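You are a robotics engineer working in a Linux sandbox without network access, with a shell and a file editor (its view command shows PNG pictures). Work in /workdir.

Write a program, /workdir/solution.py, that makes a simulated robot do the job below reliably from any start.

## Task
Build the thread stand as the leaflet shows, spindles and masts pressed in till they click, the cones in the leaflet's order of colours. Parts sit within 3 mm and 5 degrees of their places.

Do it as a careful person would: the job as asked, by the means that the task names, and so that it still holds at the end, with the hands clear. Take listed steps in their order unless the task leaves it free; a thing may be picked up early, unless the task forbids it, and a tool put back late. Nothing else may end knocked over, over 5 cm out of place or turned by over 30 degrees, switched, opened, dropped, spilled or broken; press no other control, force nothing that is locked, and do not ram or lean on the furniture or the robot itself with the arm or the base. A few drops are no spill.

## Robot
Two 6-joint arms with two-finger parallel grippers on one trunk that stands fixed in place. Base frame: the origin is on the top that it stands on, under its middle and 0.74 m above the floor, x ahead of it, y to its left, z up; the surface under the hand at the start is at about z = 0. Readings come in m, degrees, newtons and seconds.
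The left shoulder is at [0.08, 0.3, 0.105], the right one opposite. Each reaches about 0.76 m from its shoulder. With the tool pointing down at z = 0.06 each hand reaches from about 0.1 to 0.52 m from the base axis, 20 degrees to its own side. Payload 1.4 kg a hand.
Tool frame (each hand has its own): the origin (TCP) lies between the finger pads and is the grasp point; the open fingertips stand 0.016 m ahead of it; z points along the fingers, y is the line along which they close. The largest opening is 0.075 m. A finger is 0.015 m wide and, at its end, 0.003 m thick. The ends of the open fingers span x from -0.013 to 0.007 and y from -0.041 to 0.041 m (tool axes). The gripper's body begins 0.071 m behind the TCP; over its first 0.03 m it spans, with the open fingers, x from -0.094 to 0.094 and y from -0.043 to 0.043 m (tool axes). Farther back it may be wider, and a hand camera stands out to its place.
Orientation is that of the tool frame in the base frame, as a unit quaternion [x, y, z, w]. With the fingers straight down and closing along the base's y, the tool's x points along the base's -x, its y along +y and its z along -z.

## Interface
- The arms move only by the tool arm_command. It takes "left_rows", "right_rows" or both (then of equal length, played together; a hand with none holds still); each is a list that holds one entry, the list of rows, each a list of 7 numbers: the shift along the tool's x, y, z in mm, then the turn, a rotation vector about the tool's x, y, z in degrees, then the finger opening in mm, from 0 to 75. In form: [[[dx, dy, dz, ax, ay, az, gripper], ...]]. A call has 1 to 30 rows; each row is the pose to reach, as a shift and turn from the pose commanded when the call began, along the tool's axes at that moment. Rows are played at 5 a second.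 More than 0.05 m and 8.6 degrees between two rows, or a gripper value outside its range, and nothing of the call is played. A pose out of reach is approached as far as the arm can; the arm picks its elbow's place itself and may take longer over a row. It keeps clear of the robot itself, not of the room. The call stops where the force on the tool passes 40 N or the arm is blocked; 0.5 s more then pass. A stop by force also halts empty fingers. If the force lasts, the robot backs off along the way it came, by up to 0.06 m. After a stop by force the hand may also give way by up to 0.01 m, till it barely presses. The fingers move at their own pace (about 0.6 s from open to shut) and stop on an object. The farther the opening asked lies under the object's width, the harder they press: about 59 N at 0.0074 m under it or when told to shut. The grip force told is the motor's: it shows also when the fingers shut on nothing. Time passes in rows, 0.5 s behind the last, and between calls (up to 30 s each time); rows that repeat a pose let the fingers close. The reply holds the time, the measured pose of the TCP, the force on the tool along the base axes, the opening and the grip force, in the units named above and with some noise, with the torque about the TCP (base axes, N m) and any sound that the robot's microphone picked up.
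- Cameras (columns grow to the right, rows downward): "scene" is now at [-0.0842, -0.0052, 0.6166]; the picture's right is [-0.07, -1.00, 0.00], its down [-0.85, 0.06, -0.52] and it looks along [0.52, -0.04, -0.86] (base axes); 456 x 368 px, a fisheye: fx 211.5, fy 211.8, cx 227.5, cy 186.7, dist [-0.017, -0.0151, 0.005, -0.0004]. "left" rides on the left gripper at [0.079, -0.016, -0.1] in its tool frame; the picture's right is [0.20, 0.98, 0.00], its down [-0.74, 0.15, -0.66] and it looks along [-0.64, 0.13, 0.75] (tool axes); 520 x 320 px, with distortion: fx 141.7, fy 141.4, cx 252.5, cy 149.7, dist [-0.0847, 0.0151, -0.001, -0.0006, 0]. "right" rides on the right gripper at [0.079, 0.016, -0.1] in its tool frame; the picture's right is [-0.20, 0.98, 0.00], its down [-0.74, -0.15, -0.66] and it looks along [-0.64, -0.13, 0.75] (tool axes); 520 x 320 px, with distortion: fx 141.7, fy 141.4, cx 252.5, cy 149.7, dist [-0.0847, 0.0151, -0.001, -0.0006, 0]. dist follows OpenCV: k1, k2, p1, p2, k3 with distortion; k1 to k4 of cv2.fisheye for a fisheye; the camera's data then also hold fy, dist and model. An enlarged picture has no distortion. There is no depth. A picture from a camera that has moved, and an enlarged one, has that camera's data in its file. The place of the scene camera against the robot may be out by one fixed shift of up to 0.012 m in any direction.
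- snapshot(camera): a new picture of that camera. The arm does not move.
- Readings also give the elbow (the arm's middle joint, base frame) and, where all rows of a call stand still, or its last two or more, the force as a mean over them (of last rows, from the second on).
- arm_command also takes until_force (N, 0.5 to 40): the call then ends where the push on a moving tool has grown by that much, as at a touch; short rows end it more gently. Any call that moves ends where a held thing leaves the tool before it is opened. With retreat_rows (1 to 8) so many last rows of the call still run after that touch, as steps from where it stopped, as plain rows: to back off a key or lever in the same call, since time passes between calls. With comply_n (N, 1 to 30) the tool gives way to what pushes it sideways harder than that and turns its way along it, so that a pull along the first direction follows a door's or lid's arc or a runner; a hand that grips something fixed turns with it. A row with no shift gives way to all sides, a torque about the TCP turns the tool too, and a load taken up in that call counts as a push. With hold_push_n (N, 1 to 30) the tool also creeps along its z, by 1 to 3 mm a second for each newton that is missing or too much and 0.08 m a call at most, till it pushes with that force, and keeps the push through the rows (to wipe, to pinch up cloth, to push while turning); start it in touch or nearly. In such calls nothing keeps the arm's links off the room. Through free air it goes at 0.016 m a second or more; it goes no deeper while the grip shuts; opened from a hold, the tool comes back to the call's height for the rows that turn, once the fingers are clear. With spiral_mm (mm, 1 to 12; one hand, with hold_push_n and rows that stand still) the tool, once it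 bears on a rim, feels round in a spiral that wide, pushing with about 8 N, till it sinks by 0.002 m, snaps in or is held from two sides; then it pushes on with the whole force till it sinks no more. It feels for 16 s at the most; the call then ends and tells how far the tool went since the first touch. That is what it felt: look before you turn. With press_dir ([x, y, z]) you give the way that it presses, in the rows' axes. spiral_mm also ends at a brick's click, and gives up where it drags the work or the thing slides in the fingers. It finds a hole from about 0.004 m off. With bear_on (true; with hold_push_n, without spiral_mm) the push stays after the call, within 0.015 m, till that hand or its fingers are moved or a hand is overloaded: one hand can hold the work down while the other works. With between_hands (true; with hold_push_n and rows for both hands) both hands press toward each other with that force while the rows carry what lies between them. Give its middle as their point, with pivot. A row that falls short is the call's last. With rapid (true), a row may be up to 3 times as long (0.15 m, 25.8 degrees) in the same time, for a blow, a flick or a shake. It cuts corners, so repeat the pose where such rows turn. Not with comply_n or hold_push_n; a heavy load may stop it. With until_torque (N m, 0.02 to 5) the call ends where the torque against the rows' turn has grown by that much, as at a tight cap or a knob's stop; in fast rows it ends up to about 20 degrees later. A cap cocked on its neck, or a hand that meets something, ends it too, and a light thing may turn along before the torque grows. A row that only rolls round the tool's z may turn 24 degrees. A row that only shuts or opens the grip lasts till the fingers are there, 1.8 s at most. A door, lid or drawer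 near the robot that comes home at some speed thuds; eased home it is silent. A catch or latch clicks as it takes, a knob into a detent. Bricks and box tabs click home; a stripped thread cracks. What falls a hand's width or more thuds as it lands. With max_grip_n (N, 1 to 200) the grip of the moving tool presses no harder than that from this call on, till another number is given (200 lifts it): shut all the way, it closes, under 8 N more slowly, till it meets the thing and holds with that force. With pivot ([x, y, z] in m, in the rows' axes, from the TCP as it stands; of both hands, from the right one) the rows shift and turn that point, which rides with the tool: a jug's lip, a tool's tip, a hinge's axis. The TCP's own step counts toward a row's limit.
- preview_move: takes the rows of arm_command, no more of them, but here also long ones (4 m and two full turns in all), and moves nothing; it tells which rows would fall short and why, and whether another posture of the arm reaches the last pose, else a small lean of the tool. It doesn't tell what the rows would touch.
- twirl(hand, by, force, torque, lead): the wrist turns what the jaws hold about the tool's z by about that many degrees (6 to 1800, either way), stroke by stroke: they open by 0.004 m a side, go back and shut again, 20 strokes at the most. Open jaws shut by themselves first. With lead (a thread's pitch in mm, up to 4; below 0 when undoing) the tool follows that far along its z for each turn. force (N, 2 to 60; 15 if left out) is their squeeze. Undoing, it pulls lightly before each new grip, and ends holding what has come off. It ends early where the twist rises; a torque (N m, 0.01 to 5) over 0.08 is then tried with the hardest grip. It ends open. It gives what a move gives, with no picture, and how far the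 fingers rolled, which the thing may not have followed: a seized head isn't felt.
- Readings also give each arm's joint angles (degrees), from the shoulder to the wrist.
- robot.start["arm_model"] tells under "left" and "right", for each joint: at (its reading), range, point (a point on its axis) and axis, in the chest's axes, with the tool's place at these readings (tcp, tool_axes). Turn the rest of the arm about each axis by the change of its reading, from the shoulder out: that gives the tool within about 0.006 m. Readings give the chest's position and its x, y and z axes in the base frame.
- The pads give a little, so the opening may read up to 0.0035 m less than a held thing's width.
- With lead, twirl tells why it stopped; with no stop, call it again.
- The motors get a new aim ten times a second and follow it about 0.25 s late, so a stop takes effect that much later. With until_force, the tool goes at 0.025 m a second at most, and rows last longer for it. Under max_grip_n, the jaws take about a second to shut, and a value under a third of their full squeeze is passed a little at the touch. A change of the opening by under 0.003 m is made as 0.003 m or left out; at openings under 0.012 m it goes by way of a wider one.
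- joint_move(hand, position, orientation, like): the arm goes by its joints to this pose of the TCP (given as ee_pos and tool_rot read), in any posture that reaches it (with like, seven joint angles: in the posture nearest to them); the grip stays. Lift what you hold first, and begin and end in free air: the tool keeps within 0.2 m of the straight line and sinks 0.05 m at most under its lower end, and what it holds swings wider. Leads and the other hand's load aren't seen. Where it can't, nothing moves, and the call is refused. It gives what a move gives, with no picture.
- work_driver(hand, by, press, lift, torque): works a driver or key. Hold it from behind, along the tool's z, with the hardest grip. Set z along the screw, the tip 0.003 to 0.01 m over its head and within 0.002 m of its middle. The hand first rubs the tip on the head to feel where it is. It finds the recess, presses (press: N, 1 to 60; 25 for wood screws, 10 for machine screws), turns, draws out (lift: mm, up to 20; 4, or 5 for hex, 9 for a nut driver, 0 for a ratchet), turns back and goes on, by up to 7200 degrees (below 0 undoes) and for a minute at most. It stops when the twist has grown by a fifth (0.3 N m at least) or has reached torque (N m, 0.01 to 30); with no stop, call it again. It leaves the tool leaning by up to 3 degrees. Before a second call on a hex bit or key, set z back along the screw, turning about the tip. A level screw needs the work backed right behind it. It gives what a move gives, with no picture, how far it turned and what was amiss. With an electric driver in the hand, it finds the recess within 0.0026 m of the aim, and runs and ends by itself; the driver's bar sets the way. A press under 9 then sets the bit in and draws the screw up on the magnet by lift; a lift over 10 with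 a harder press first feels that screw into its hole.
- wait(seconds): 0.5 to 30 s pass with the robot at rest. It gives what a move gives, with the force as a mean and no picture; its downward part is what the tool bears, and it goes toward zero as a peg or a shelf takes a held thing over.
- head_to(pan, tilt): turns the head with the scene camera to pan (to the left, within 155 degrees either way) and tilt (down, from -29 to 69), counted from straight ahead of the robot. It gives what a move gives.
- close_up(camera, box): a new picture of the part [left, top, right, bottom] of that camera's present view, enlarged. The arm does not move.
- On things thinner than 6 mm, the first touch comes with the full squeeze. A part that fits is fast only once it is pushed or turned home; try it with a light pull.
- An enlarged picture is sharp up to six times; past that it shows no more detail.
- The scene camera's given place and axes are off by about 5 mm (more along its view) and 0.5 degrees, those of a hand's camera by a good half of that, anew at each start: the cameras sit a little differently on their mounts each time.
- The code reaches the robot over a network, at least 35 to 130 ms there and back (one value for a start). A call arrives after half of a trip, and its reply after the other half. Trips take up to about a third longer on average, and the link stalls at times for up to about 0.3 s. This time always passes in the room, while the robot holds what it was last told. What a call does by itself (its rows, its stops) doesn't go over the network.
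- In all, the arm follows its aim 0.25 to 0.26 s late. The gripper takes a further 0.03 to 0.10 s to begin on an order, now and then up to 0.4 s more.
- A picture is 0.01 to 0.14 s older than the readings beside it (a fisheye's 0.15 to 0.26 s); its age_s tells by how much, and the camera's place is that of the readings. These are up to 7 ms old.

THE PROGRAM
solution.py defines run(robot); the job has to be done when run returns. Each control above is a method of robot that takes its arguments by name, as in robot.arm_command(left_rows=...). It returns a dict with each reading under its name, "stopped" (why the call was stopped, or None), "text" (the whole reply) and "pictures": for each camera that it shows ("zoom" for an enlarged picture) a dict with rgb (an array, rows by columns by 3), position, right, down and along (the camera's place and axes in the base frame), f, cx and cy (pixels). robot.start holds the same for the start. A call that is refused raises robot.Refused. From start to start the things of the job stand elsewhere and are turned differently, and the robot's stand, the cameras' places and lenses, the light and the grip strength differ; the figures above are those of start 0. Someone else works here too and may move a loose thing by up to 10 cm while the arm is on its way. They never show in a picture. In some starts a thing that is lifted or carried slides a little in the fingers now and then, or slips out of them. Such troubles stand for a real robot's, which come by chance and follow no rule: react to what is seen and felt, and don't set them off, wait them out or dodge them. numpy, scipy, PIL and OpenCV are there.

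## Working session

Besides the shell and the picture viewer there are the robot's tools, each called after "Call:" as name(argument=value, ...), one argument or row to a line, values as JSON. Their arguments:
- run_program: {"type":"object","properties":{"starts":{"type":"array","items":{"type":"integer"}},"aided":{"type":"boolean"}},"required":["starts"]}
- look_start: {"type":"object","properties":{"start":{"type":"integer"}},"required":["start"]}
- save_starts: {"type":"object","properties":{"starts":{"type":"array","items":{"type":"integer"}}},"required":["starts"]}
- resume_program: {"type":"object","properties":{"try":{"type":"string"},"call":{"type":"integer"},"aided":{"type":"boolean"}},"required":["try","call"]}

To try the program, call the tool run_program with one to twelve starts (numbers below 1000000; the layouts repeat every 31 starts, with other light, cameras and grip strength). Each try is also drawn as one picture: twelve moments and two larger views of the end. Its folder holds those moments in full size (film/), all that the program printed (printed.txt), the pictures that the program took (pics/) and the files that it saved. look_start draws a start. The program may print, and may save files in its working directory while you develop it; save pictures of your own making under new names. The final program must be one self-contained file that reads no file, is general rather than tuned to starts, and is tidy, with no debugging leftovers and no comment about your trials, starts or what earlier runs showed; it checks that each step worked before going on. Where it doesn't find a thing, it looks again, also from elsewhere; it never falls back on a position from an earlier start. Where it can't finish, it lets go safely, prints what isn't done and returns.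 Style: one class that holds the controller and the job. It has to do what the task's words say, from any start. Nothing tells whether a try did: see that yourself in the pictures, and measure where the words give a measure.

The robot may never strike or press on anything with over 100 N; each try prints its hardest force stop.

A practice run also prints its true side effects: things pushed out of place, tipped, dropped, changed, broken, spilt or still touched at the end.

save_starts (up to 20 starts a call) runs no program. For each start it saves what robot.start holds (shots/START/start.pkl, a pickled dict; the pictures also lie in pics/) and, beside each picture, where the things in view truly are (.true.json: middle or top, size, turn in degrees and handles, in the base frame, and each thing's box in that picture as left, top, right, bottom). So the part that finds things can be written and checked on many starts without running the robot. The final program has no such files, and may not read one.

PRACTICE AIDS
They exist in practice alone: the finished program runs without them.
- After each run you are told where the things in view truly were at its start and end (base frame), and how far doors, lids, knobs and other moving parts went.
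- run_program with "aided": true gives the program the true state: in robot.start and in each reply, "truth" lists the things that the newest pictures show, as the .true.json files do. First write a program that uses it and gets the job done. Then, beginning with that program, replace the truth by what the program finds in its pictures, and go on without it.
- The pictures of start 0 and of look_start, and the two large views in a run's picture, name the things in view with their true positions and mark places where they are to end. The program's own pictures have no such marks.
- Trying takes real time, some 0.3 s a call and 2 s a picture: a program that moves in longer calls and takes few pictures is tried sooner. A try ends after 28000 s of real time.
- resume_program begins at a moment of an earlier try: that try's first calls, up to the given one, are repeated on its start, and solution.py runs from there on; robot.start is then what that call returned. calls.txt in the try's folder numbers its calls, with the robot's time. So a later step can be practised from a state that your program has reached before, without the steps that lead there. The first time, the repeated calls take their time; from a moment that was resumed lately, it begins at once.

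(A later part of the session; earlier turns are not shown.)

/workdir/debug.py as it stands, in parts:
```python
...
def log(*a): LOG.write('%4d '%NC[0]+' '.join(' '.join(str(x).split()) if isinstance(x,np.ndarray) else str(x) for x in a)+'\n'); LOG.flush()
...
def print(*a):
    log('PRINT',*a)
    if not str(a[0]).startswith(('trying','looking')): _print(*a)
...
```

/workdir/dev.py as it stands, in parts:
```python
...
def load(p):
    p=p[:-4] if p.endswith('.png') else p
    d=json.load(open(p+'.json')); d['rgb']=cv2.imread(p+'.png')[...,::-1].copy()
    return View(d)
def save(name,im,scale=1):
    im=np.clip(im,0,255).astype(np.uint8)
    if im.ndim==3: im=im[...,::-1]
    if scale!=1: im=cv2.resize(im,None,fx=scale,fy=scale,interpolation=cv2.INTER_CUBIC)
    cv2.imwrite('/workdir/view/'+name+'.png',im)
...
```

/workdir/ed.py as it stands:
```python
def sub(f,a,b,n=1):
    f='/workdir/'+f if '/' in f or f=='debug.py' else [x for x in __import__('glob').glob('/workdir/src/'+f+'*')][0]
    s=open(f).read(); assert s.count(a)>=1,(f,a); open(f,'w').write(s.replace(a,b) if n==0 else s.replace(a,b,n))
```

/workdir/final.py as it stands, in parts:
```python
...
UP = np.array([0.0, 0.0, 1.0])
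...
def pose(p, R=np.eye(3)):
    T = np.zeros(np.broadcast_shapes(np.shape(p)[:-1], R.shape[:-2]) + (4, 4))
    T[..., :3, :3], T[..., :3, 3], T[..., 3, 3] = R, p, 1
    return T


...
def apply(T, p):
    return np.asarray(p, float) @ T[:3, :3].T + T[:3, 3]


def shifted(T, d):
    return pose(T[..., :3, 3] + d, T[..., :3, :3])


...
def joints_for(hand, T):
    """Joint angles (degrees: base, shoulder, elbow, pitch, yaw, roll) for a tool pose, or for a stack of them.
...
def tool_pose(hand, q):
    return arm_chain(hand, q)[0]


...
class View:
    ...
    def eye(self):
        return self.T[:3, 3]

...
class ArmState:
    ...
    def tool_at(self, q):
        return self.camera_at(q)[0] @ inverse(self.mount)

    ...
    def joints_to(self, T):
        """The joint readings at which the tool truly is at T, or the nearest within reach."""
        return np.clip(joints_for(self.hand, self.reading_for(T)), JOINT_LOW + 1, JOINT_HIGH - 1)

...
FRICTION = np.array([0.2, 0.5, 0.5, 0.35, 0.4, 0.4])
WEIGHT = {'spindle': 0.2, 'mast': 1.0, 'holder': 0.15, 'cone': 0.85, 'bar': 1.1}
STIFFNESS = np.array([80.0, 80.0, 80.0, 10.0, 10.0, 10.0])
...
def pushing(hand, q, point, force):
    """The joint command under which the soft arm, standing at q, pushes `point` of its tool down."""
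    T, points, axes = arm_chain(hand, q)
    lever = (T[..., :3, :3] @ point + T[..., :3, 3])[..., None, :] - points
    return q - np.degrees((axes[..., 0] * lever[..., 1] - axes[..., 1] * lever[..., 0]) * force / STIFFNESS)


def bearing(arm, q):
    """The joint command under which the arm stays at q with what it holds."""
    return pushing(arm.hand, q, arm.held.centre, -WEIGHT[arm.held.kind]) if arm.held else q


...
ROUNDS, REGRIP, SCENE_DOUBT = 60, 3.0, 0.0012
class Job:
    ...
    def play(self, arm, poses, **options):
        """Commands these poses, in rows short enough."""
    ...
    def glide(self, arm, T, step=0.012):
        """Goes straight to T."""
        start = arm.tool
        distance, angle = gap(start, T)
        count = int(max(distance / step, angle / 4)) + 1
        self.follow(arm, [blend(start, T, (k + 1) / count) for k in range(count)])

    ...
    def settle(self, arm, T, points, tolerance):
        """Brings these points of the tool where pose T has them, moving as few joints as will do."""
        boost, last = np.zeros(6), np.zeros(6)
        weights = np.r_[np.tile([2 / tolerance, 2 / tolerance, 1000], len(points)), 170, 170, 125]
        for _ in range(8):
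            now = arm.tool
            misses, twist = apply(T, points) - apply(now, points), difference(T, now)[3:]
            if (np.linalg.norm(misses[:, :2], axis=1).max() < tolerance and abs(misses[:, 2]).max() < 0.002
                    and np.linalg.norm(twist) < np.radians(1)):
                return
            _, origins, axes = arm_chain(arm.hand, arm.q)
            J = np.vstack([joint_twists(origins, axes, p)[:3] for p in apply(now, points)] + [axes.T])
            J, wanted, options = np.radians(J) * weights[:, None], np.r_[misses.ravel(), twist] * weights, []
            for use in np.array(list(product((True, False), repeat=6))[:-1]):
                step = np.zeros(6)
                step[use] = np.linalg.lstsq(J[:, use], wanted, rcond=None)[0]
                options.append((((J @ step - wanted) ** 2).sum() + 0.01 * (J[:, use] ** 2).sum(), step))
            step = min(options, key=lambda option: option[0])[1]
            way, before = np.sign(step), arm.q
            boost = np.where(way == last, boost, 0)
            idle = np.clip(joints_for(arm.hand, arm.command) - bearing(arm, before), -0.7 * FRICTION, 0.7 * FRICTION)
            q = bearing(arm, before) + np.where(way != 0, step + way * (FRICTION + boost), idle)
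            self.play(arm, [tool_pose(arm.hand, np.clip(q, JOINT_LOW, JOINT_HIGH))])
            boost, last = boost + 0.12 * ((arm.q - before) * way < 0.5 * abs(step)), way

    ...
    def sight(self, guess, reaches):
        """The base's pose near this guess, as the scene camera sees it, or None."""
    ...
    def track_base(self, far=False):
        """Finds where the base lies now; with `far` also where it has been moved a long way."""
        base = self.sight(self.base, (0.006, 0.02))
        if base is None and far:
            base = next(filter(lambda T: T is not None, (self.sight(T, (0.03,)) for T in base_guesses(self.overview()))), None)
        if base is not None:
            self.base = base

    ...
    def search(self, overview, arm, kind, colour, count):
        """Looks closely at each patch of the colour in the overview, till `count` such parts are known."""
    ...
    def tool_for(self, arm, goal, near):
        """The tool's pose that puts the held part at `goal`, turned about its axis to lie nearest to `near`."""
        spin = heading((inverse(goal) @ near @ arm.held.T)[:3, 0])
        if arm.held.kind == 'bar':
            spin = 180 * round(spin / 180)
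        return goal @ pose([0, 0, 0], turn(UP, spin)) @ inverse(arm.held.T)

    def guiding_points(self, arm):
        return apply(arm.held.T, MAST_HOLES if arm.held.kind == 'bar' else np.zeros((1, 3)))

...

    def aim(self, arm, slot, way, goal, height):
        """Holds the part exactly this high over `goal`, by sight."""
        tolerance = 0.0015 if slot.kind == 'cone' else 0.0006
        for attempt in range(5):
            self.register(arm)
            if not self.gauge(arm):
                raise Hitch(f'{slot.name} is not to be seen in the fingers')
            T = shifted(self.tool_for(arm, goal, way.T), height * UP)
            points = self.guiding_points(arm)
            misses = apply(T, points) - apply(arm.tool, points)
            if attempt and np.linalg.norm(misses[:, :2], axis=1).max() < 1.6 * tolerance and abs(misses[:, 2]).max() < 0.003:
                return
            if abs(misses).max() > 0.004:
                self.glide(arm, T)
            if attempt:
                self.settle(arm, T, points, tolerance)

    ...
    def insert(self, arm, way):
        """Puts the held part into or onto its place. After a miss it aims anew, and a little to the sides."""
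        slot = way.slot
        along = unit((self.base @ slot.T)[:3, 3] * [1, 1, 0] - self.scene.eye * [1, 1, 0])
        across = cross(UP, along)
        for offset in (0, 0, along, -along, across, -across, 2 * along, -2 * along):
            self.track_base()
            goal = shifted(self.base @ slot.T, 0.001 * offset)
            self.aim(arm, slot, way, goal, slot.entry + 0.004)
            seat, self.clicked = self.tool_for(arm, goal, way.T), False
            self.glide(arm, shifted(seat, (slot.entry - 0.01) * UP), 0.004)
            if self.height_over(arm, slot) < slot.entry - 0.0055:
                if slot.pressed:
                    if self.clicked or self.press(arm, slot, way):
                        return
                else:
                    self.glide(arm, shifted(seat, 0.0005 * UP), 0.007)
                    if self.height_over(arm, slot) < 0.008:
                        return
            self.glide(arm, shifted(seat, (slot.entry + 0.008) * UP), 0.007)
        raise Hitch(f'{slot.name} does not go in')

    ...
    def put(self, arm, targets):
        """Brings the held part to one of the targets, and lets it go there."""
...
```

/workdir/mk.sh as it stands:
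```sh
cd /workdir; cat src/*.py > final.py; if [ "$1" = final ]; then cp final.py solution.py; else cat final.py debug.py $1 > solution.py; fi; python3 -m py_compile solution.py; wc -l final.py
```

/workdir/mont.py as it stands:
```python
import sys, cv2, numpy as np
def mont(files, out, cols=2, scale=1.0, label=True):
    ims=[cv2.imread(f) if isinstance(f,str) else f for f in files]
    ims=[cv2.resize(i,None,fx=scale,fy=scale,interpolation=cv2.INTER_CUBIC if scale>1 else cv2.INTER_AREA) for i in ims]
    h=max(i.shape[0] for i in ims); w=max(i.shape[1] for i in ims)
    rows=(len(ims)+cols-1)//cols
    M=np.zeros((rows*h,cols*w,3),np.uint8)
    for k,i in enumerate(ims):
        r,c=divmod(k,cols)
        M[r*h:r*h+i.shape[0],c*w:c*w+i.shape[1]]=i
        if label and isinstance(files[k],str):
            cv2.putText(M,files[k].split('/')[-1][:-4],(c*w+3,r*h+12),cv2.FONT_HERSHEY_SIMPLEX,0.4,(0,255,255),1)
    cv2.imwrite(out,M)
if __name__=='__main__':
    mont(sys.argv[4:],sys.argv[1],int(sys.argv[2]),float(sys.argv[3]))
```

```bash
cd /workdir && cat > t24.py <<'E'
import sys,re,glob,numpy as np
np.set_printoptions(precision=1,suppress=True,linewidth=200,sign=' ')
for d in sorted(glob.glob(f'runs/{sys.argv[1]}_start*')):
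    L=open(d+'/log.txt').read().split('\n'); name=None; pend=False
    for l in L:
        if '===' in l: hd=re.search(r'(left|right).*put.*hd (-?\d+) tilt (\d+)',l).groups()
        if 'AIM' in l: name=l.split('AIM ')[1]; pend=True; g=None
        if pend and 'glide' in l and sys.argv[2] in name:
            m=re.search(r'glide \[(.*?)\] err \[(.*?)\] F \[(.*?)\]',l); e=np.array(m.group(2).split(),float); 
            if lastwas=='fit' and prevfit_final(L,l) if False else False: pass
        lastwas=l.split()[1] if len(l.split())>1 else ''
    # descents: glide directly after a fit that is followed by glide/press rather than reg/settle
    for i,l in enumerate(L):
        if '===' in l: hd=re.search(r'(left|right).*put.*hd (-?\d+) tilt (\d+)',l).groups()
        if 'AIM' in l: name=l.split('AIM ')[1]
        w=l.split()
        if len(w)>1 and w[1]=='glide' and name and sys.argv[2] in name and ' fit ' in L[i-1] and (' glide ' in L[i+1] or 'press' in L[i+1] or 'snap' in L[i+1]):
            m=re.search(r'glide \[(.*?)\] err \[(.*?)\] F \[(.*?)\]',l); e=np.array(m.group(2).split(),float)
            ok='press' in L[i+1] or 'snap' in L[i+1]
            print(d[-7:],w[0],name,hd,'err',e,'F',np.array(m.group(3).split(),float),'IN '+L[i+1].split('press')[-1][:22] if ok else '')
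E
python3 t24.py 015 mast; python3 t24.py 015 spindle | awk 'NR%2==0' | cut -c1-130 | head -24
```

```text
_start0 681 mast 1 ('right', '80', '30') err [ 1.7  2.3  8.4] F [ 2.1  1.8  1.5] 
_start0 696 mast 1 ('right', '80', '30') err [ 0.2 -0.   2.4] F [ 1.7  3.4  1.4] IN  [-0.4 -1.7 6.7] F [-1
_start0 711 mast 1 ('right', '50', '25') err [ 0.7 -0.5  2.5] F [-4.1  0.2 -2.1] 
_start0 738 mast 2 ('right', '50', '25') err [-0.  -0.5  2.7] F [ 1.3  0.5  1.6] IN  [-0.8 -1.2 6.7] F [-1
_start0 760 mast 2 ('right', '0', '90') err [ 0.2 -0.7 -1.8] F [ 0.6  1.   1. ] 
start12 657 mast 1 ('right', '69', '25') err [ 1.5 -0.1 10.3] F [-2.1 -3.1  0.2] 
start12 676 mast 1 ('right', '69', '25') err [ 0.8  1.1  8.5] F [ 2.4  3.   4. ] 
start12 697 mast 1 ('right', '69', '25') err [-0.4  1.2  9.5] F [ 2.2  2.5  3.6] 
start12 707 mast 1 ('right', '69', '25') err [-0.2 -0.3  3.8] F [ 3.1  1.8  1.9] IN  [-0.9 -1.1 8. ] F [-2
start12 722 mast 1 ('right', '29', '25') err [ 0.6 -2.   1. ] F [ 2.7 -0.6  2.6] 
start12 745 mast 2 ('right', '29', '25') err [ 1.1 -0.1  9.2] F [ 0.6 -0.3  5.4] 
start12 763 mast 2 ('right', '29', '25') err [ 1.7  0.2  9.2] F [ 1.2  0.8  5.9] 
start12 778 mast 2 ('right', '29', '25') err [ 1.6 -0.6  9.4] F [ 1.7  0.7  6.1] 
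start12 807 mast 2 ('right', '29', '25') err [ 1.7 -0.5  9.3] F [ 0.6  0.7  6.3] 
start12 824 mast 2 ('right', '29', '25') err [ 0.2 -1.2  9.3] F [ 0.2  0.1  4.9] 
start12 844 mast 2 ('right', '29', '25') err [-0.2  0.7  4. ] F [ 1.7  0.1  2.7] IN  [-1.6 -0.6 7.1] F [-1
start12 877 mast 2 ('left', '-91', '35') err [-0.4  0.6 -1.1] F [ 0.5  0.3  1.7] 
start14 691 mast 1 ('right', '82', '25') err [ 0.7 -0.1  2.9] F [ 1.2  0.2  0.4] IN  [-0.2 -0.7 3.8] F [0.
start14 706 mast 1 ('right', '42', '25') err [-1.2 -2.1  0.6] F [ 3.  -1.   1.9] 
start14 726 mast 2 ('right', '42', '25') err [ 0.9  0.2  2.9] F [-0.2 -0.1 -1.5] IN  [-0.2 -0.2 7.4] F [ 1
start14 747 mast 2 ('left', '-88', '35') err [ 0.4  0.4  2.3] F [-0.7  0.7  0.9] 
start19 665 mast 1 ('right', '68', '20') err [ 2.2  1.5  7.7] F [ 1.7  1.   3. ] 
start19 675 mast 1 ('right', '68', '20') err [ 1.1  0.4  7.9] F [ 2.2  2.6  4.3] 
start19 711 mast 1 ('right', '68', '20') err [ 1.  1.  8.] F [ 1.9  1.7  3.8] 
start19 725 mast 1 ('right', '68', '20') err [ 1.2  1.8  7.2] F [ 2.4  0.5  4.3] 
start19 740 mast 1 ('right', '68', '20') err [ 1.6  1.   7.5] F [ 2.7  1.5  4.4] 
start19 760 mast 1 ('right', '68', '20') err [ 1.6  1.7  7.8] F [ 2.1  3.5  3. ] 
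start19 788 mast 1 ('right', '68', '20') err [ 2.4  1.3  7.6] F [ 2.3  1.8  3.5] 
start19 810 mast 1 ('right', '68', '20') err [ 1.3  2.3  7.4] F [ 1.1  0.6  2.4] 
start19 832 mast 1 ('right', '68', '20') err [ 0.7  0.1  3.2] F [ 2.3  2.2  1.8] IN  [-0.3 -0.3 6.6] F [-0
start19 847 mast 1 ('right', '38', '25') err [-0.8 -1.1  1.4] F [ 0.4 -0.4  1. ] 
start19 868 mast 2 ('right', '38', '25') err [ 2.9 -0.9  8.3] F [ 0.9  0.2  5. ] 
start19 883 mast 2 ('right', '38', '25') err [ 2.5  1.2  7.4] F [ 1.8  0.2  5. ] 
start19 901 mast 2 ('right', '38', '25') err [ 2.3 -0.   7.6] F [ 0.9 -0.3  5.1] 
start19 921 mast 2 ('right', '38', '25') err [ 3.  -0.8  7.8] F [ 1.4 -0.3  5. ] 
start19 945 mast 2 ('right', '38', '25') err [ 2.2 -0.3  7.4] F [ 0.7  0.6  5.1] 
start19 972 mast 2 ('right', '38', '25') err [ 2.8 -0.1  7.2] F [-0.4 -1.   3.2] 
start19 988 mast 2 ('right', '38', '25') err [ 2.  -0.4  6.7] F [-0.3  0.8  5.3] 
start19 1004 mast 2 ('right', '38', '25') err [ 3.4 -1.5  7.5] F [ 1.2 -0.9  6. ] 
start19 1030 mast 2 ('right', '38', '25') err [ 3.9  0.2  6.6] F [ 0.7 -0.4  3.7] 
start19 1047 mast 2 ('right', '38', '25') err [ 2.5 -0.3  7.3] F [-0.3 -0.1  4.1] 
start19 1064 mast 2 ('right', '38', '25') err [ 3.4  0.7  6.7] F [ 2.   0.4  5.4] 
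start19 1082 mast 2 ('right', '38', '25') err [ 3.5 -0.4  8.3] F [ 0.4 -1.2  5.6] 
start19 1105 mast 2 ('right', '38', '25') err [ 4.4 -0.4  7.5] F [ 0.  -0.9  5.1] 
start19 1133 mast 2 ('right', '38', '25') err [ 2.9 -0.8  7.8] F [ 0.3  1.2  7. ] 
start19 1150 mast 2 ('right', '38', '25') err [ 4.1 -0.1  7.7] F [ 0.2  0.4  4.7] 
start19 1167 mast 2 ('right', '38', '25') err [ 2.3 -0.9  3.1] F [ 1.6 -0.3  2. ] IN  [-0.4 -0. 6. ] F [0.9
start19 1189 mast 2 ('left', '-92', '40') err [ 0.3  1.6 -2.2] F [ 0.   1.8 -0.6] 
_start4 659 mast 1 ('right', '80', '30') err [ 0.2  1.6  8.7] F [ 1.9  0.9  3.2] 
_start4 677 mast 1 ('right', '80', '30') err [-0.6  0.2  3.8] F [-0.1  0.1  0.7] IN  [-0.4 -1.7 8.1] F [-0
_start4 692 mast 1 ('right', '40', '25') err [-1.9 -0.9  1.5] F [ 0.7  0.   0.8] 
_start4 716 mast 2 ('right', '40', '25') err [ 0.2 -0.2  2.7] F [ 1.6 -0.7  2.8] IN  [-0.8 -1.1 6.9] F [-0
_start4 732 mast 2 ('left', '-90', '40') err [ 0.3 -0.6  0.2] F [-0.8 -0.1  1.9] 
_start0 110 spindle 1 ('right', '70', '15') err [-1.4  0.4 -1.4] F [ 0.6 -0.3  1.7] 
_start0 149 spindle 2 ('right', '60', '15') err [-0.9  0.   0.7] F [ 1.6  0.   0.3] 
_start0 183 spindle 3 ('right', '50', '30') err [-0.9 -0.3 -0.1] F [ 1.7 -1.1  0.8] 
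_start0 223 spindle 4 ('right', '50', '30') err [-0.2 -0.3  2.9] F [-0.2 -0.4  3.8] IN  [-0.7 -1.2 6.8] F [-0
_start0 262 spindle 5 ('right', '40', '45') err [-0.1  0.4  2. ] F [-1.3 -0.9  3.1] IN  [-0.7 -0.7 4. ] F [2.
start12 87 spindle 1 ('right', '69', '20') err [-1.3  0.1  3. ] F [ 1.9  0.8  2.5] IN  [-1.1 -1.2 6.8] F [-0
start12 129 spindle 2 ('right', '59', '15') err [-0.7 -0.3  2.2] F [ 2.4  1.   2.5] IN  [-0.9 -0.4 5.6] F [2.
start12 161 spindle 3 ('right', '59', '15') err [-0.8 -0.4  3.2] F [ 1.9  1.6  2.5] IN  [-0.8 -1.2 7.3] F [-1
start12 192 spindle 4 ('right', '49', '15') err [-0.8 -0.   3.6] F [ 1.1 -0.2  3.8] IN  [-1.1 -0.3 9.1] F [1.
start12 229 spindle 5 ('right', '39', '25') err [-0.3  0.1  2. ] F [ 0.8 -1.1  2.7] IN  [-0.9 -0.4 5.8] F [ 0
start12 267 spindle 5 ('right', '59', '15') err [-0.6 -0.3  1.5] F [-1.5 -0.1  0. ] 
start14 108 spindle 1 ('right', '72', '15') err [-1.8 -1.   0.7] F [ 2.1 -1.6  2.1] 
start14 147 spindle 2 ('right', '62', '15') err [-0.1  1.  -0.9] F [-0.3 -0.1  0.8] 
start14 184 spindle 3 ('right', '62', '15') err [-0.7  1.4  0.2] F [-0.1 -0.4  1.1] 
start14 224 spindle 4 ('right', '52', '25') err [-0.2 -0.9  0.8] F [ 0.3 -0.4  0.7] 
start14 262 spindle 5 ('right', '52', '25') err [ 0.  -0.2  1.5] F [ 2.4 -0.1  2.3] IN  [-1. -0.3 5.6] F [0.6
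start19 82 spindle 1 ('right', '68', '15') err [-0.3 -0.4  2.9] F [ 3.4  1.   1.7] IN  [-0.6 -1.2 5.9] F [-1
start19 118 spindle 2 ('right', '68', '15') err [-0.1 -0.2  1.8] F [ 2.4  1.8  2.1] IN  [-0.3 -0.4 6.8] F [-0
start19 154 spindle 3 ('right', '58', '15') err [ 0.  -0.6  2.1] F [ 1.9  2.   2.8] IN  [-0.3 -0.9 6.5] F [ 0
start19 194 spindle 4 ('right', '48', '20') err [-0.4 -0.1  2.6] F [-0.3 -0.7  2.9] IN  [-0.9 -0.2 7.2] F [-1
start19 232 spindle 5 ('right', '38', '25') err [ 0.5 -0.2  2.3] F [ 1.7  0.2  2.7] IN  [-0.3 -0.8 7.2] F [1.
_start4 98 spindle 1 ('right', '80', '20') err [-0.8 -0.1  3.3] F [ 3.4  2.2  2.5] IN  [-1.1 -0.5 7.1] F [-1
_start4 130 spindle 2 ('right', '70', '15') err [-0.3 -0.1  2.3] F [ 0.3 -0.2  3. ] IN  [-0.5 -0.6 4.3] F [0.
_start4 163 spindle 3 ('right', '60', '15') err [-0.3 -0.   3.4] F [ 0.5 -0.5  2.4] IN  [-0.5 -0.8 8.6] F [-0
```

```bash
cd /workdir && ls runs/015_start19 | head; head -c 600 runs/015_start19/calls.txt; python3 - <<'E'
import pickle,glob,numpy as np
from dev import *
np.set_printoptions(precision=4,suppress=True,linewidth=200)
for f in sorted(glob.glob('shots/*/start.pkl'))[:6]:
    d=pickle.load(open(f,'rb'))
    for h in ('left','right'):
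        T=pose(d[h+'_ee_pos'],Rot.from_quat(d[h+'_tool_rot']).as_matrix())
        print(d[h+'_ee_pos'],d[h+'_tool_rot'],d[h+'_joint angles'],joints_for(h,T).round(2))
print(d['pictures']['left']['position'],d['pictures']['left']['right'])
E
```

```text
calls.txt
dbg
dyn.pkl
film
film.png
log.txt
pics
printed.txt
solution.py
1 2.8 s arm_command
2 6.0 s arm_command
3 6.1 s close_up
4 10.9 s arm_command
5 13.7 s arm_command
6 16.1 s arm_command
7 16.1 s close_up
8 21.0 s arm_command
9 22.2 s head_to
10 22.2 s snapshot
11 22.6 s close_up
12 22.9 s close_up
13 23.1 s close_up
14 23.2 s close_up
15 23.3 s close_up
16 23.5 s close_up
17 23.8 s close_up
18 24.0 s close_up
19 24.3 s close_up
20 24.6 s close_up
21 24.8 s close_up
22 25.1 s close_up
23 25.2 s close_up
24 25.3 s close_up
25 25.4 s close_up
26 25.7 s close_up
27 26.1 s close_up
28 26.4 s close_up
29 26.7 s close_up
30 27.1 s close_up
31 27.2 s close_up
32 27.[0.3977, 0.2947, 0.1196] [-0.001, 1.0, -0.005, -0.005] [0.6, 25.3, 0.0, 75.0, 80.4, 89.4, 0.6] [-0.53 25.19 75.04 80.34 -0.58 -0.64]
[0.2118, -0.5097, 0.1188] [0.001, 1.0, 0.003, -0.002] [-47.0, 3.5, 0.0, 102.5, 74.4, 90.0, -46.9] [-47.01   3.61 102.32  74.48   0.07 -46.9 ]
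[0.3962, 0.2947, 0.1122] [0.0, 1.0, -0.005, -0.01] [0.6, 25.3, 0.0, 76.7, 79.2, 89.5, 0.6] [-0.54 25.32 76.65 79.18 -0.58 -0.54]
[0.2274, -0.5047, 0.1191] [0.002, 1.0, -0.005, 0.008] [-44.2, 3.9, 0.0, 101.8, 73.3, 89.8, -44.0] [-44.23   3.88 101.78  73.29   0.23 -44.  ]
[0.3961, 0.2949, 0.1123] [-0.001, 1.0, -0.004, -0.01] [0.6, 25.2, 0.0, 76.8, 79.1, 89.5, 0.6] [-0.55 25.29 76.66 79.19 -0.47 -0.66]
[0.2166, -0.5063, 0.1178] [0.001, 1.0, 0.003, -0.002] [-45.9, 3.9, 0.0, 102.3, 74.3, 89.8, -45.8] [-45.86   3.8  102.35  74.26   0.08 -45.74]
[0.3971, 0.2952, 0.1175] [-0.001, 1.0, -0.003, -0.002] [0.6, 24.6, 0.0, 76.2, 79.4, 89.7, 0.7] [-0.56 24.66 76.21 79.35 -0.35 -0.67]
[0.3982, -0.295, 0.1192] [0.001, 1.0, 0.004, -0.014] [0.5, 26.3, 0.0, 73.7, 81.6, 89.5, 0.6] [ 0.53 26.36 73.62 81.62  0.47  0.64]
[0.398, 0.2949, 0.1161] [-0.001, 1.0, -0.004, -0.007] [0.5, 25.4, 0.0, 75.6, 79.8, 89.5, 0.7] [-0.55 25.45 75.5  79.85 -0.47 -0.66]
[0.1954, -0.5274, 0.1217] [0.002, 1.0, -0.005, -0.003] [-51.4, 3.5, 0.0, 101.8, 74.4, 90.6, -51.2] [-51.39   3.62 101.68  74.47  -0.63 -51.16]
[0.3964, 0.2949, 0.1129] [0.0, 1.0, -0.004, -0.009] [0.6, 25.3, 0.0, 76.5, 79.2, 89.6, 0.6] [-0.56 25.26 76.55 79.22 -0.47 -0.56]
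[0.2166, -0.5116, 0.1182] [0.002, 1.0, -0.006, 0.0] [-46.3, 3.8, 0.0, 102.3, 73.4, 90.5, -46.0] [-46.28   3.82 102.2   73.49  -0.48 -46.05]
[0.3192 0.2799 0.2149] [-0.2025  0.9793 -0.0032]
```

```bash
cd /workdir && cat > t25.py <<'E'
from dev import *
np.set_printoptions(precision=2,suppress=True,linewidth=220,sign=' ')
class A: pass
for s in (0,4,12,14,19):
    D=pickle.load(open(f'runs/015_start{s}/dyn.pkl','rb')); prev={}; R=[]
    for n,h,c,q,sense,held,names,ok,F in D:
        b=pushing(h,q,held[1],-WEIGHT[held[0]]) if held else q
        if h in prev and ok and h=='right' and names and 'press' not in names:
            R.append((names[0],names[1] if len(names)>1 else '',c-b,q-prev[h][1],q,held and held[0]))
        prev[h]=(c,q)
    for what in ('glide','travel'):
        out=[]
        for j in range(6):
            for sg in (1,-1):
                x=[r[2][j]*sg for r in R if r[0]==what and r[1] not in('insert',) and r[3][j]*sg>1.0]
                out.append('%.2f±%.2f'%(np.mean(x),np.std(x)) if len(x)>3 else '    -    ')
        print(s,what[:3],' | '.join(' '.join(out[2*j:2*j+2]) for j in range(6)))
E
python3 t25.py
```

```text
0 gli 0.21±0.15 0.28±0.15 | 0.63±0.32 0.60±0.33 | 0.35±0.39 0.89±0.44 | 0.62±0.42 0.49±0.34 | 0.41±0.18 0.30±0.21 | 0.20±0.09 0.47±0.15
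0 tra -0.01±0.19 0.08±0.24 | 0.65±0.54 0.18±0.50 | 0.24±0.55 0.43±0.71 | 0.17±0.51 0.35±0.43 | 0.30±0.31 0.16±0.32 | 0.35±0.27 0.41±0.24
4 gli 0.36±0.12 0.08±0.17 | 0.69±0.34 0.60±0.37 | 0.51±0.29 0.86±0.44 | 0.56±0.31 0.64±0.26 | 0.22±0.16 0.50±0.23 | 0.30±0.10 0.20±0.19
4 tra 0.23±0.20 0.07±0.22 | 0.49±0.60 0.34±0.52 | 0.31±0.48 0.41±0.79 | 0.03±0.66 0.32±0.38 | -0.02±0.39 0.29±0.33 | 0.34±0.21 0.28±0.22
12 gli 0.25±0.10 0.30±0.16 | 0.67±0.27 0.41±0.43 | 0.41±0.45 0.69±0.41 | 0.44±0.29 0.40±0.40 |     -         -     | 0.43±0.18 0.37±0.26
12 tra 0.31±0.17 0.17±0.21 | 0.22±0.66 0.27±0.52 | 0.45±0.61 0.32±0.74 | 0.17±0.54 0.37±0.29 | 0.08±0.38 0.39±0.20 | 0.33±0.13 0.15±0.23
14 gli     -     0.44±0.18 | 0.72±0.27 0.42±0.31 | 0.41±0.37 0.86±0.42 | 0.54±0.34 0.52±0.32 | 0.49±0.16     -     |     -     0.40±0.19
14 tra 0.11±0.26 0.29±0.22 | 0.18±0.70 0.30±0.59 | 0.55±0.42 0.05±1.10 | -0.06±0.72 0.40±0.22 | 0.29±0.33 0.40±0.17 | 0.28±0.23 0.23±0.25
19 gli 0.30±0.07 0.06±0.17 | 0.76±0.32 0.56±0.28 | 0.56±0.36 0.60±0.40 | 0.42±0.31 0.35±0.30 | 0.31±0.19 0.29±0.08 | 0.22±0.14 0.29±0.25
19 tra 0.29±0.16 0.04±0.30 | 0.40±0.61 0.30±0.66 | 0.54±0.44 0.23±0.74 | 0.11±0.48 0.35±0.33 | 0.15±0.31 0.28±0.26 | 0.27±0.21 0.24±0.28
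```

```bash
cd /workdir && cat > t26.py <<'E'
from dev import *
im=np.full((2*330,3*420,3),255,np.uint8)
cols={0:(255,0,0),4:(0,150,0),12:(0,0,255),14:(200,0,200),19:(0,0,0)}
for s in (0,4,12,14,19):
    D=pickle.load(open(f'runs/015_start{s}/dyn.pkl','rb')); prev={}
    for n,h,c,q,sense,held,names,ok,F in D:
        b=pushing(h,q,held[1],-WEIGHT[held[0]]) if held else q
        if h in prev and ok and h=='right' and names[:1]==['settle']:
            x=c-(b-q)-prev[h][1]; y=q-prev[h][1]
            for j in range(6):
                cv2.circle(im,(int(420*(j%3)+210+x[j]*100),int(330*(j//3)+165-y[j]*100)),2,cols[s],-1) if abs(x[j])<2 and abs(y[j])<1.6 else 0
        prev[h]=(c,q)
for j in range(6):
    cx,cy=420*(j%3)+210,330*(j//3)+165
    cv2.line(im,(cx-200,cy),(cx+200,cy),(150,150,150)); cv2.line(im,(cx,cy-160),(cx,cy+160),(150,150,150))
    for k in (-1,1): cv2.line(im,(cx+100*k,cy-5),(cx+100*k,cy+5),0); cv2.line(im,(cx-5,cy+100*k),(cx+5,cy+100*k),0)
save('m',im)
E
python3 t26.py
```

```text
(no output)
```

View /workdir/view/m.png

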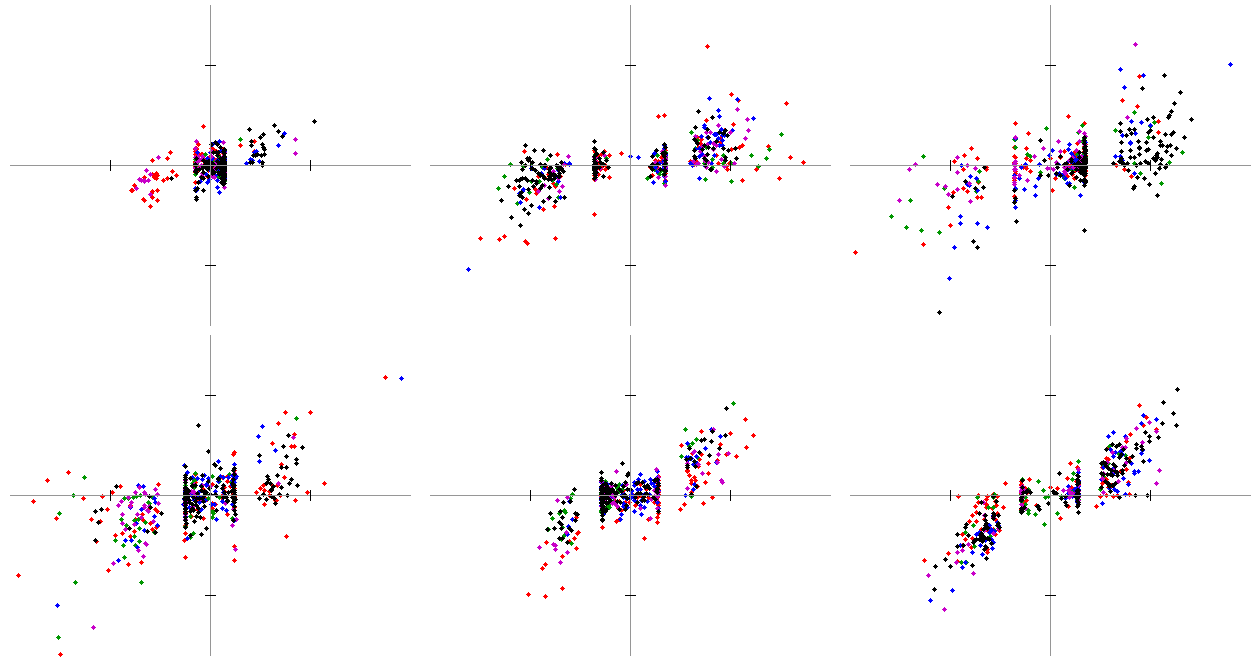

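```bash
cd /workdir && cp -r src src_v4 && cat x_skip.py ed.py && python3 - <<'E'
from ed import sub
sub('70','''    def aim(self, arm, slot, way, goal, height):
        """Holds the part exactly this high over `goal`, by sight."""
''','''    def shoulder_turn(self, arm, q):
        """The turn of the shoulder alone that lowers the held part, at posture q, by a millimetre."""
        before, after = (apply(tool_pose(arm.hand, q + k * SHOULDER), self.guiding_points(arm)) for k in (0, 1))
        return SHOULDER * 0.001 / (before - after)[:, 2].min()

    def dip(self, arm, millimetres):
        """Lowers the held part by the shoulder alone: joints that start together do not keep step."""
        before = joints_for(arm.hand, arm.command)
        after = bearing(arm, arm.q) + millimetres * self.shoulder_turn(arm, arm.q) + 1.6 * FRICTION
        self.play(arm, [tool_pose(arm.hand, before + t * SHOULDER * (after - before)) for t in (0.4, 0.7, 1)])

    def aim(self, arm, slot, way, goal):
        """Holds the part, by sight, where a dip will take it into the mouth of `goal`."""
''')
sub('70','''            T = shifted(self.tool_for(arm, goal, way.T), height * UP)
            points = self.guiding_points(arm)
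''','''            q = arm.joints_to(shifted(self.tool_for(arm, goal, way.T), (slot.entry - 0.001) * UP))
            T, points = arm.tool_at(q - 5.5 * self.shoulder_turn(arm, q)), self.guiding_points(arm)
''')
sub('70','''            self.aim(arm, slot, way, goal, slot.entry + 0.004)
            seat, self.clicked = self.tool_for(arm, goal, way.T), False
''','''            self.aim(arm, slot, way, goal)
            seat, self.clicked = self.tool_for(arm, goal, way.T), False
            self.dip(arm, 9)
''')
sub('70','''                options.append((((J @ step - wanted) ** 2).sum() + 0.01 * (J[:, use] ** 2).sum(), step))''',
'''                options.append((((J @ step - wanted) ** 2).sum() + ((J * JERK)[:, use] ** 2).sum(), step))''')
sub('60','''WEIGHT = {''','''JERK = np.array([0.12, 0.25, 0.35, 0.12, 0.08, 0.08])
SHOULDER = np.eye(6)[1]
WEIGHT = {''')
E
cat > x_ins.py <<'E'
# experiment: repeated entries of masts, then go on
RAW=[]
_call=Job.call
def call(s,name,**k):
    r=_call(s,name,**k); RAW.append((NC[0],name,{x:r[x] for x in r if x.startswith(('left_','right_'))},[a.command.copy() for a in s.arms])); return r
Job.call=call
_ss=stand_slots
def stand_slots(c): return [s for s in _ss(c) if s.kind in('mast','bar')]
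Job.search_rods=lambda s,a:None
_ins=Job.insert
def insert(s,arm,way):
    slot=way.slot
    if slot.name=='mast 1':
        for k in range(6):
            s.call('wait',seconds=0.5); d=s.robot.close_up(camera=arm.hand,box=[200,100,260,140])['pictures']['zoom']; RAW.append((NC[0],'pic',{k:v for k,v in d.items() if k!='rgb'},None))
    rng=np.random.default_rng(1)
    for k in range(14):
        off=np.zeros(3) if k<5 else 0.0016*np.array([np.cos(k*2.4),np.sin(k*2.4),0])*(1+0.5*(k%2))
        n0=NC[0]
        s.track_base(); goal=shifted(s.base@slot.T,off)
        s.aim(arm,slot,way,goal); seat=s.tool_for(arm,goal,way.T)
        def at():
            P=s.guiding_points(arm); return ((apply(arm.tool,P)-apply(shifted(s.tool_for(arm,s.base@slot.T,way.T),slot.entry*UP),P))*1000).ravel()
        a0=at(); s.dip(arm,9); a1=at()
        s.glide(arm,shifted(seat,(slot.entry-0.009)*UP),0.004); a2=at()
        log('TRIAL',slot.name,'off',off[:2]*1000,'aim',a0,'dip',a1,'glide',a2,'IN' if a2[2::3].max()<-4.5 else 'miss','calls',NC[0]-n0)
        s.glide(arm,shifted(seat,(slot.entry+0.008)*UP),0.007)
    _ins(s,arm,way)
Job.insert=insert
_rep=report
def report(job):
    pickle.dump(RAW,open('raw.pkl','wb')); _rep(job)
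KEEP=False; ROUNDS=5
E
sh mk.sh x_ins.py
```

```text
def _run(self):
    self.prepare()
    for slot in self.slots:
        try: self.fill(slot)
        except Hitch as e:
            if any(a.held for a in self.arms): raise
            for a in self.arms: self.park(a)
Job.run=_run
def sub(f,a,b,n=1):
    f='/workdir/'+f if '/' in f or f=='debug.py' else [x for x in __import__('glob').glob('/workdir/src/'+f+'*')][0]
    s=open(f).read(); assert s.count(a)>=1,(f,a); open(f,'w').write(s.replace(a,b) if n==0 else s.replace(a,b,n))
2059 final.py
```

```bash
cd /workdir && python3 - <<'E'
from ed import sub
sub('./x_ins.py',"return [s for s in _ss(c) if s.kind in('mast','bar')]","return sorted(_ss(c),key=lambda s:s.kind not in('mast','bar'))")
sub('./x_ins.py',"    _ins(s,arm,way)\n","    _ins(s,arm,way)\n    if slot.kind=='bar': raise RuntimeError('enough')\n")
E
sh mk.sh x_ins.py
```

```text
2059 final.py
```

Call:
run_program(
  starts=[19,12,4],
  aided=true,
)

```text
start 19: the program ran to its end; ended at 871 s after 1399 calls; force stops 0; side effects: stand bar is still touched; picture: runs/016_start19/film.png
truly, at the start (base frame, m): stand base middle [0.352, -0.138, 0.018], turned -92.0 degrees; cone holder middle [0.477, 0.004, 0.031], turned -2.0 degrees; machine cone middle [0.414, 0.095, 0.054], turned -2.0 degrees; cone holder middle [0.481, 0.079, 0.031], turned 135.0 degrees; machine cone middle [0.273, 0.105, 0.054], turned -100.0 degrees; cone holder middle [0.48, -0.077, 0.031], turned -34.0 degrees; machine cone middle [0.469, 0.166, 0.054], turned -89.0 degrees; cone holder middle [0.448, -0.165, 0.031], turned -88.0 degrees; machine cone middle [0.198, 0.096, 0.054], turned -9.0 degrees; cone holder middle [0.449, -0.293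, 0.031], turned -164.0 degrees; machine cone middle [0.158, 0.258, 0.019], turned -154.0 degrees; guide bar middle [0.192, -0.155, 0.012], turned -86.0 degrees; spindle middle [0.231, -0.385, 0.071], turned -2.0 degrees; spindle middle [0.273, -0.386, 0.071], turned -2.0 degrees; spindle middle [0.315, -0.387, 0.071], turned -2.0 degrees; spindle middle [0.399, -0.39, 0.071], turned -2.0 degrees
truly, at the end (base frame, m): stand base middle [0.352, -0.138, 0.018], turned -92.0 degrees; cone holder middle [0.477, 0.004, 0.031], turned -2.0 degrees; machine cone middle [0.414, 0.095, 0.054], turned -2.0 degrees; cone holder middle [0.481, 0.079, 0.031], turned 135.0 degrees; machine cone middle [0.273, 0.105, 0.054], turned -100.0 degrees; cone holder middle [0.48, -0.077, 0.031], turned -34.0 degrees; machine cone middle [0.469, 0.166, 0.054], turned -89.0 degrees; cone holder middle [0.448, -0.165, 0.031], turned -88.0 degrees; machine cone middle [0.198, 0.096, 0.054], turned -9.0 degrees; cone holder middle [0.449, -0.293, 0.031], turned -164.0 degrees; machine cone middle [0.158, 0.258, 0.019], turned -154.0 degrees; guide bar middle [0.362, -0.141, 0.172], turned -92.0 degrees; spindle middle [0.399, -0.39, 0.071], turned -2.0 degrees; mast middle [0.367, 0.015, 0.098], turned 82.0 degrees; mast middle [0.357, -0.294, 0.098], turned 52.0 degrees; thread stand board middle [0.458, -0.141, 0.003], turned -92.0 degrees
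CRASH line 2198, in insert
    if slot.kind=='bar': raise RuntimeError('enough')
                         ^^^^^^^^^^^^^^^^^^^^^^^^^^^^
RuntimeError: enough

start 12: the program ran to its end; ended at 912 s after 1342 calls; force stops 0; side effects: stand bar is still touched; picture: runs/016_start12/film.png
truly, at the start (base frame, m): stand base middle [0.358, -0.15, 0.018], turned -90.0 degrees; cone holder middle [0.485, 0.034, 0.031], turned 145.0 degrees; machine cone middle [0.263, 0.173, 0.054], turned 127.0 degrees; cone holder middle [0.48, -0.077, 0.031], turned 0.0 degrees; machine cone middle [0.35, 0.198, 0.054], turned -129.0 degrees; cone holder middle [0.467, -0.153, 0.031], turned -14.0 degrees; machine cone middle [0.255, 0.085, 0.054], turned 100.0 degrees; cone holder middle [0.578, -0.406, 0.031], turned 87.0 degrees; machine cone middle [0.413, 0.12, 0.054], turned -82.0 degrees; cone holder middle [0.464, -0.317, 0.031], turned -112.0 degrees; machine cone middle [0.492, 0.16, 0.054], turned -163.0 degrees; guide bar middle [0.185, -0.099, 0.011], turned 96.0 degrees; spindle middle [0.244, -0.4, 0.071], turned 0.0 degrees; spindle middle [0.286, -0.4, 0.071], turned 0.0 degrees; mast middle [0.454, -0.4, 0.104], turned 0.0 degrees; mast middle [0.496, -0.4, 0.104], turned 0.0 degrees
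truly, at the end (base frame, m): stand base middle [0.359, -0.15, 0.018], turned -90.0 degrees; cone holder middle [0.485, 0.034, 0.031], turned 145.0 degrees; machine cone middle [0.263, 0.173, 0.054], turned 127.0 degrees; cone holder middle [0.48, -0.077, 0.031], turned 0.0 degrees; machine cone middle [0.35, 0.198, 0.054], turned -129.0 degrees; cone holder middle [0.467, -0.153, 0.031], turned -14.0 degrees; machine cone middle [0.255, 0.085, 0.054], turned 100.0 degrees; cone holder middle [0.578, -0.406, 0.031], turned 87.0 degrees; machine cone middle [0.413, 0.12, 0.054], turned -82.0 degrees; cone holder middle [0.464, -0.317, 0.031], turned -112.0 degrees; machine cone middle [0.492, 0.16, 0.054], turned -163.0 degrees; guide bar middle [0.371, -0.152, 0.172], turned 90.0 degrees; spindle middle [0.412, -0.4, 0.071], turned 0.0 degrees; mast middle [0.37, 0.004, 0.098], turned 72.0 degrees; mast middle [0.37, -0.306, 0.098], turned 53.0 degrees; thread stand board middle [0.465, -0.15, 0.003], turned -90.0 degrees
CRASH line 2198, in insert
    if slot.kind=='bar': raise RuntimeError('enough')
                         ^^^^^^^^^^^^^^^^^^^^^^^^^^^^
RuntimeError: enough

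start 4: the program ran to its end; ended at 924 s after 1500 calls; force stops 0; side effects: stand bar is still touched; picture: runs/016_start4/film.png
truly, at the start (base frame, m): stand base middle [0.358, -0.1, 0.018], turned -90.0 degrees; cone holder middle [0.458, 0.062, 0.031], turned 177.0 degrees; machine cone middle [0.476, 0.233, 0.054], turned 156.0 degrees; cone holder middle [0.48, -0.027, 0.031], turned 0.0 degrees; machine cone middle [0.295, 0.212, 0.054], turned 50.0 degrees; cone holder middle [0.459, -0.239, 0.031], turned 42.0 degrees; machine cone middle [0.114, 0.092, 0.019], turned 92.0 degrees; cone holder middle [0.457, -0.115, 0.031], turned 150.0 degrees; machine cone middle [0.218, 0.208, 0.054], turned -173.0 degrees; machine cone middle [0.385, 0.247, 0.054], turned -37.0 degrees; guide bar middle [0.177, -0.17, 0.006], turned 90.0 degrees; spindle middle [0.244, -0.35, 0.071], turned 0.0 degrees; spindle middle [0.286, -0.35, 0.071], turned 0.0 degrees; spindle middle [0.328, -0.35, 0.071], turned 0.0 degrees; spindle middle [0.37, -0.35, 0.071], turned 0.0 degrees; spindle middle [0.412, -0.35, 0.071], turned 0.0 degrees
truly, at the end (base frame, m): stand base middle [0.359, -0.1, 0.018], turned -90.0 degrees; cone holder middle [0.458, 0.062, 0.031], turned 177.0 degrees; machine cone middle [0.476, 0.233, 0.054], turned 156.0 degrees; cone holder middle [0.48, -0.027, 0.031], turned 0.0 degrees; machine cone middle [0.295, 0.212, 0.054], turned 50.0 degrees; cone holder middle [0.459, -0.239, 0.031], turned 42.0 degrees; machine cone middle [0.114, 0.092, 0.019], turned 92.0 degrees; cone holder middle [0.457, -0.115, 0.031], turned 150.0 degrees; machine cone middle [0.218, 0.208, 0.054], turned -173.0 degrees; cone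 holder middle [0.566, -0.399, 0.031], turned -44.0 degrees; machine cone middle [0.385, 0.247, 0.054], turned -37.0 degrees; guide bar middle [0.368, -0.1, 0.186], turned 90.0 degrees; mast middle [0.371, 0.053, 0.098], turned 93.0 degrees; mast middle [0.369, -0.255, 0.098], turned 53.0 degrees; thread stand board middle [0.465, -0.1, 0.003], turned -90.0 degrees; bar rest middle [0.245, -0.1, 0.012], turned -90.0 degrees
CRASH ution.py", line 2077, in g
    if NC[0]==CAP: raise RuntimeError('call cap')
                   ^^^^^^^^^^^^^^^^^^^^^^^^^^^^^^
RuntimeError: call cap
```

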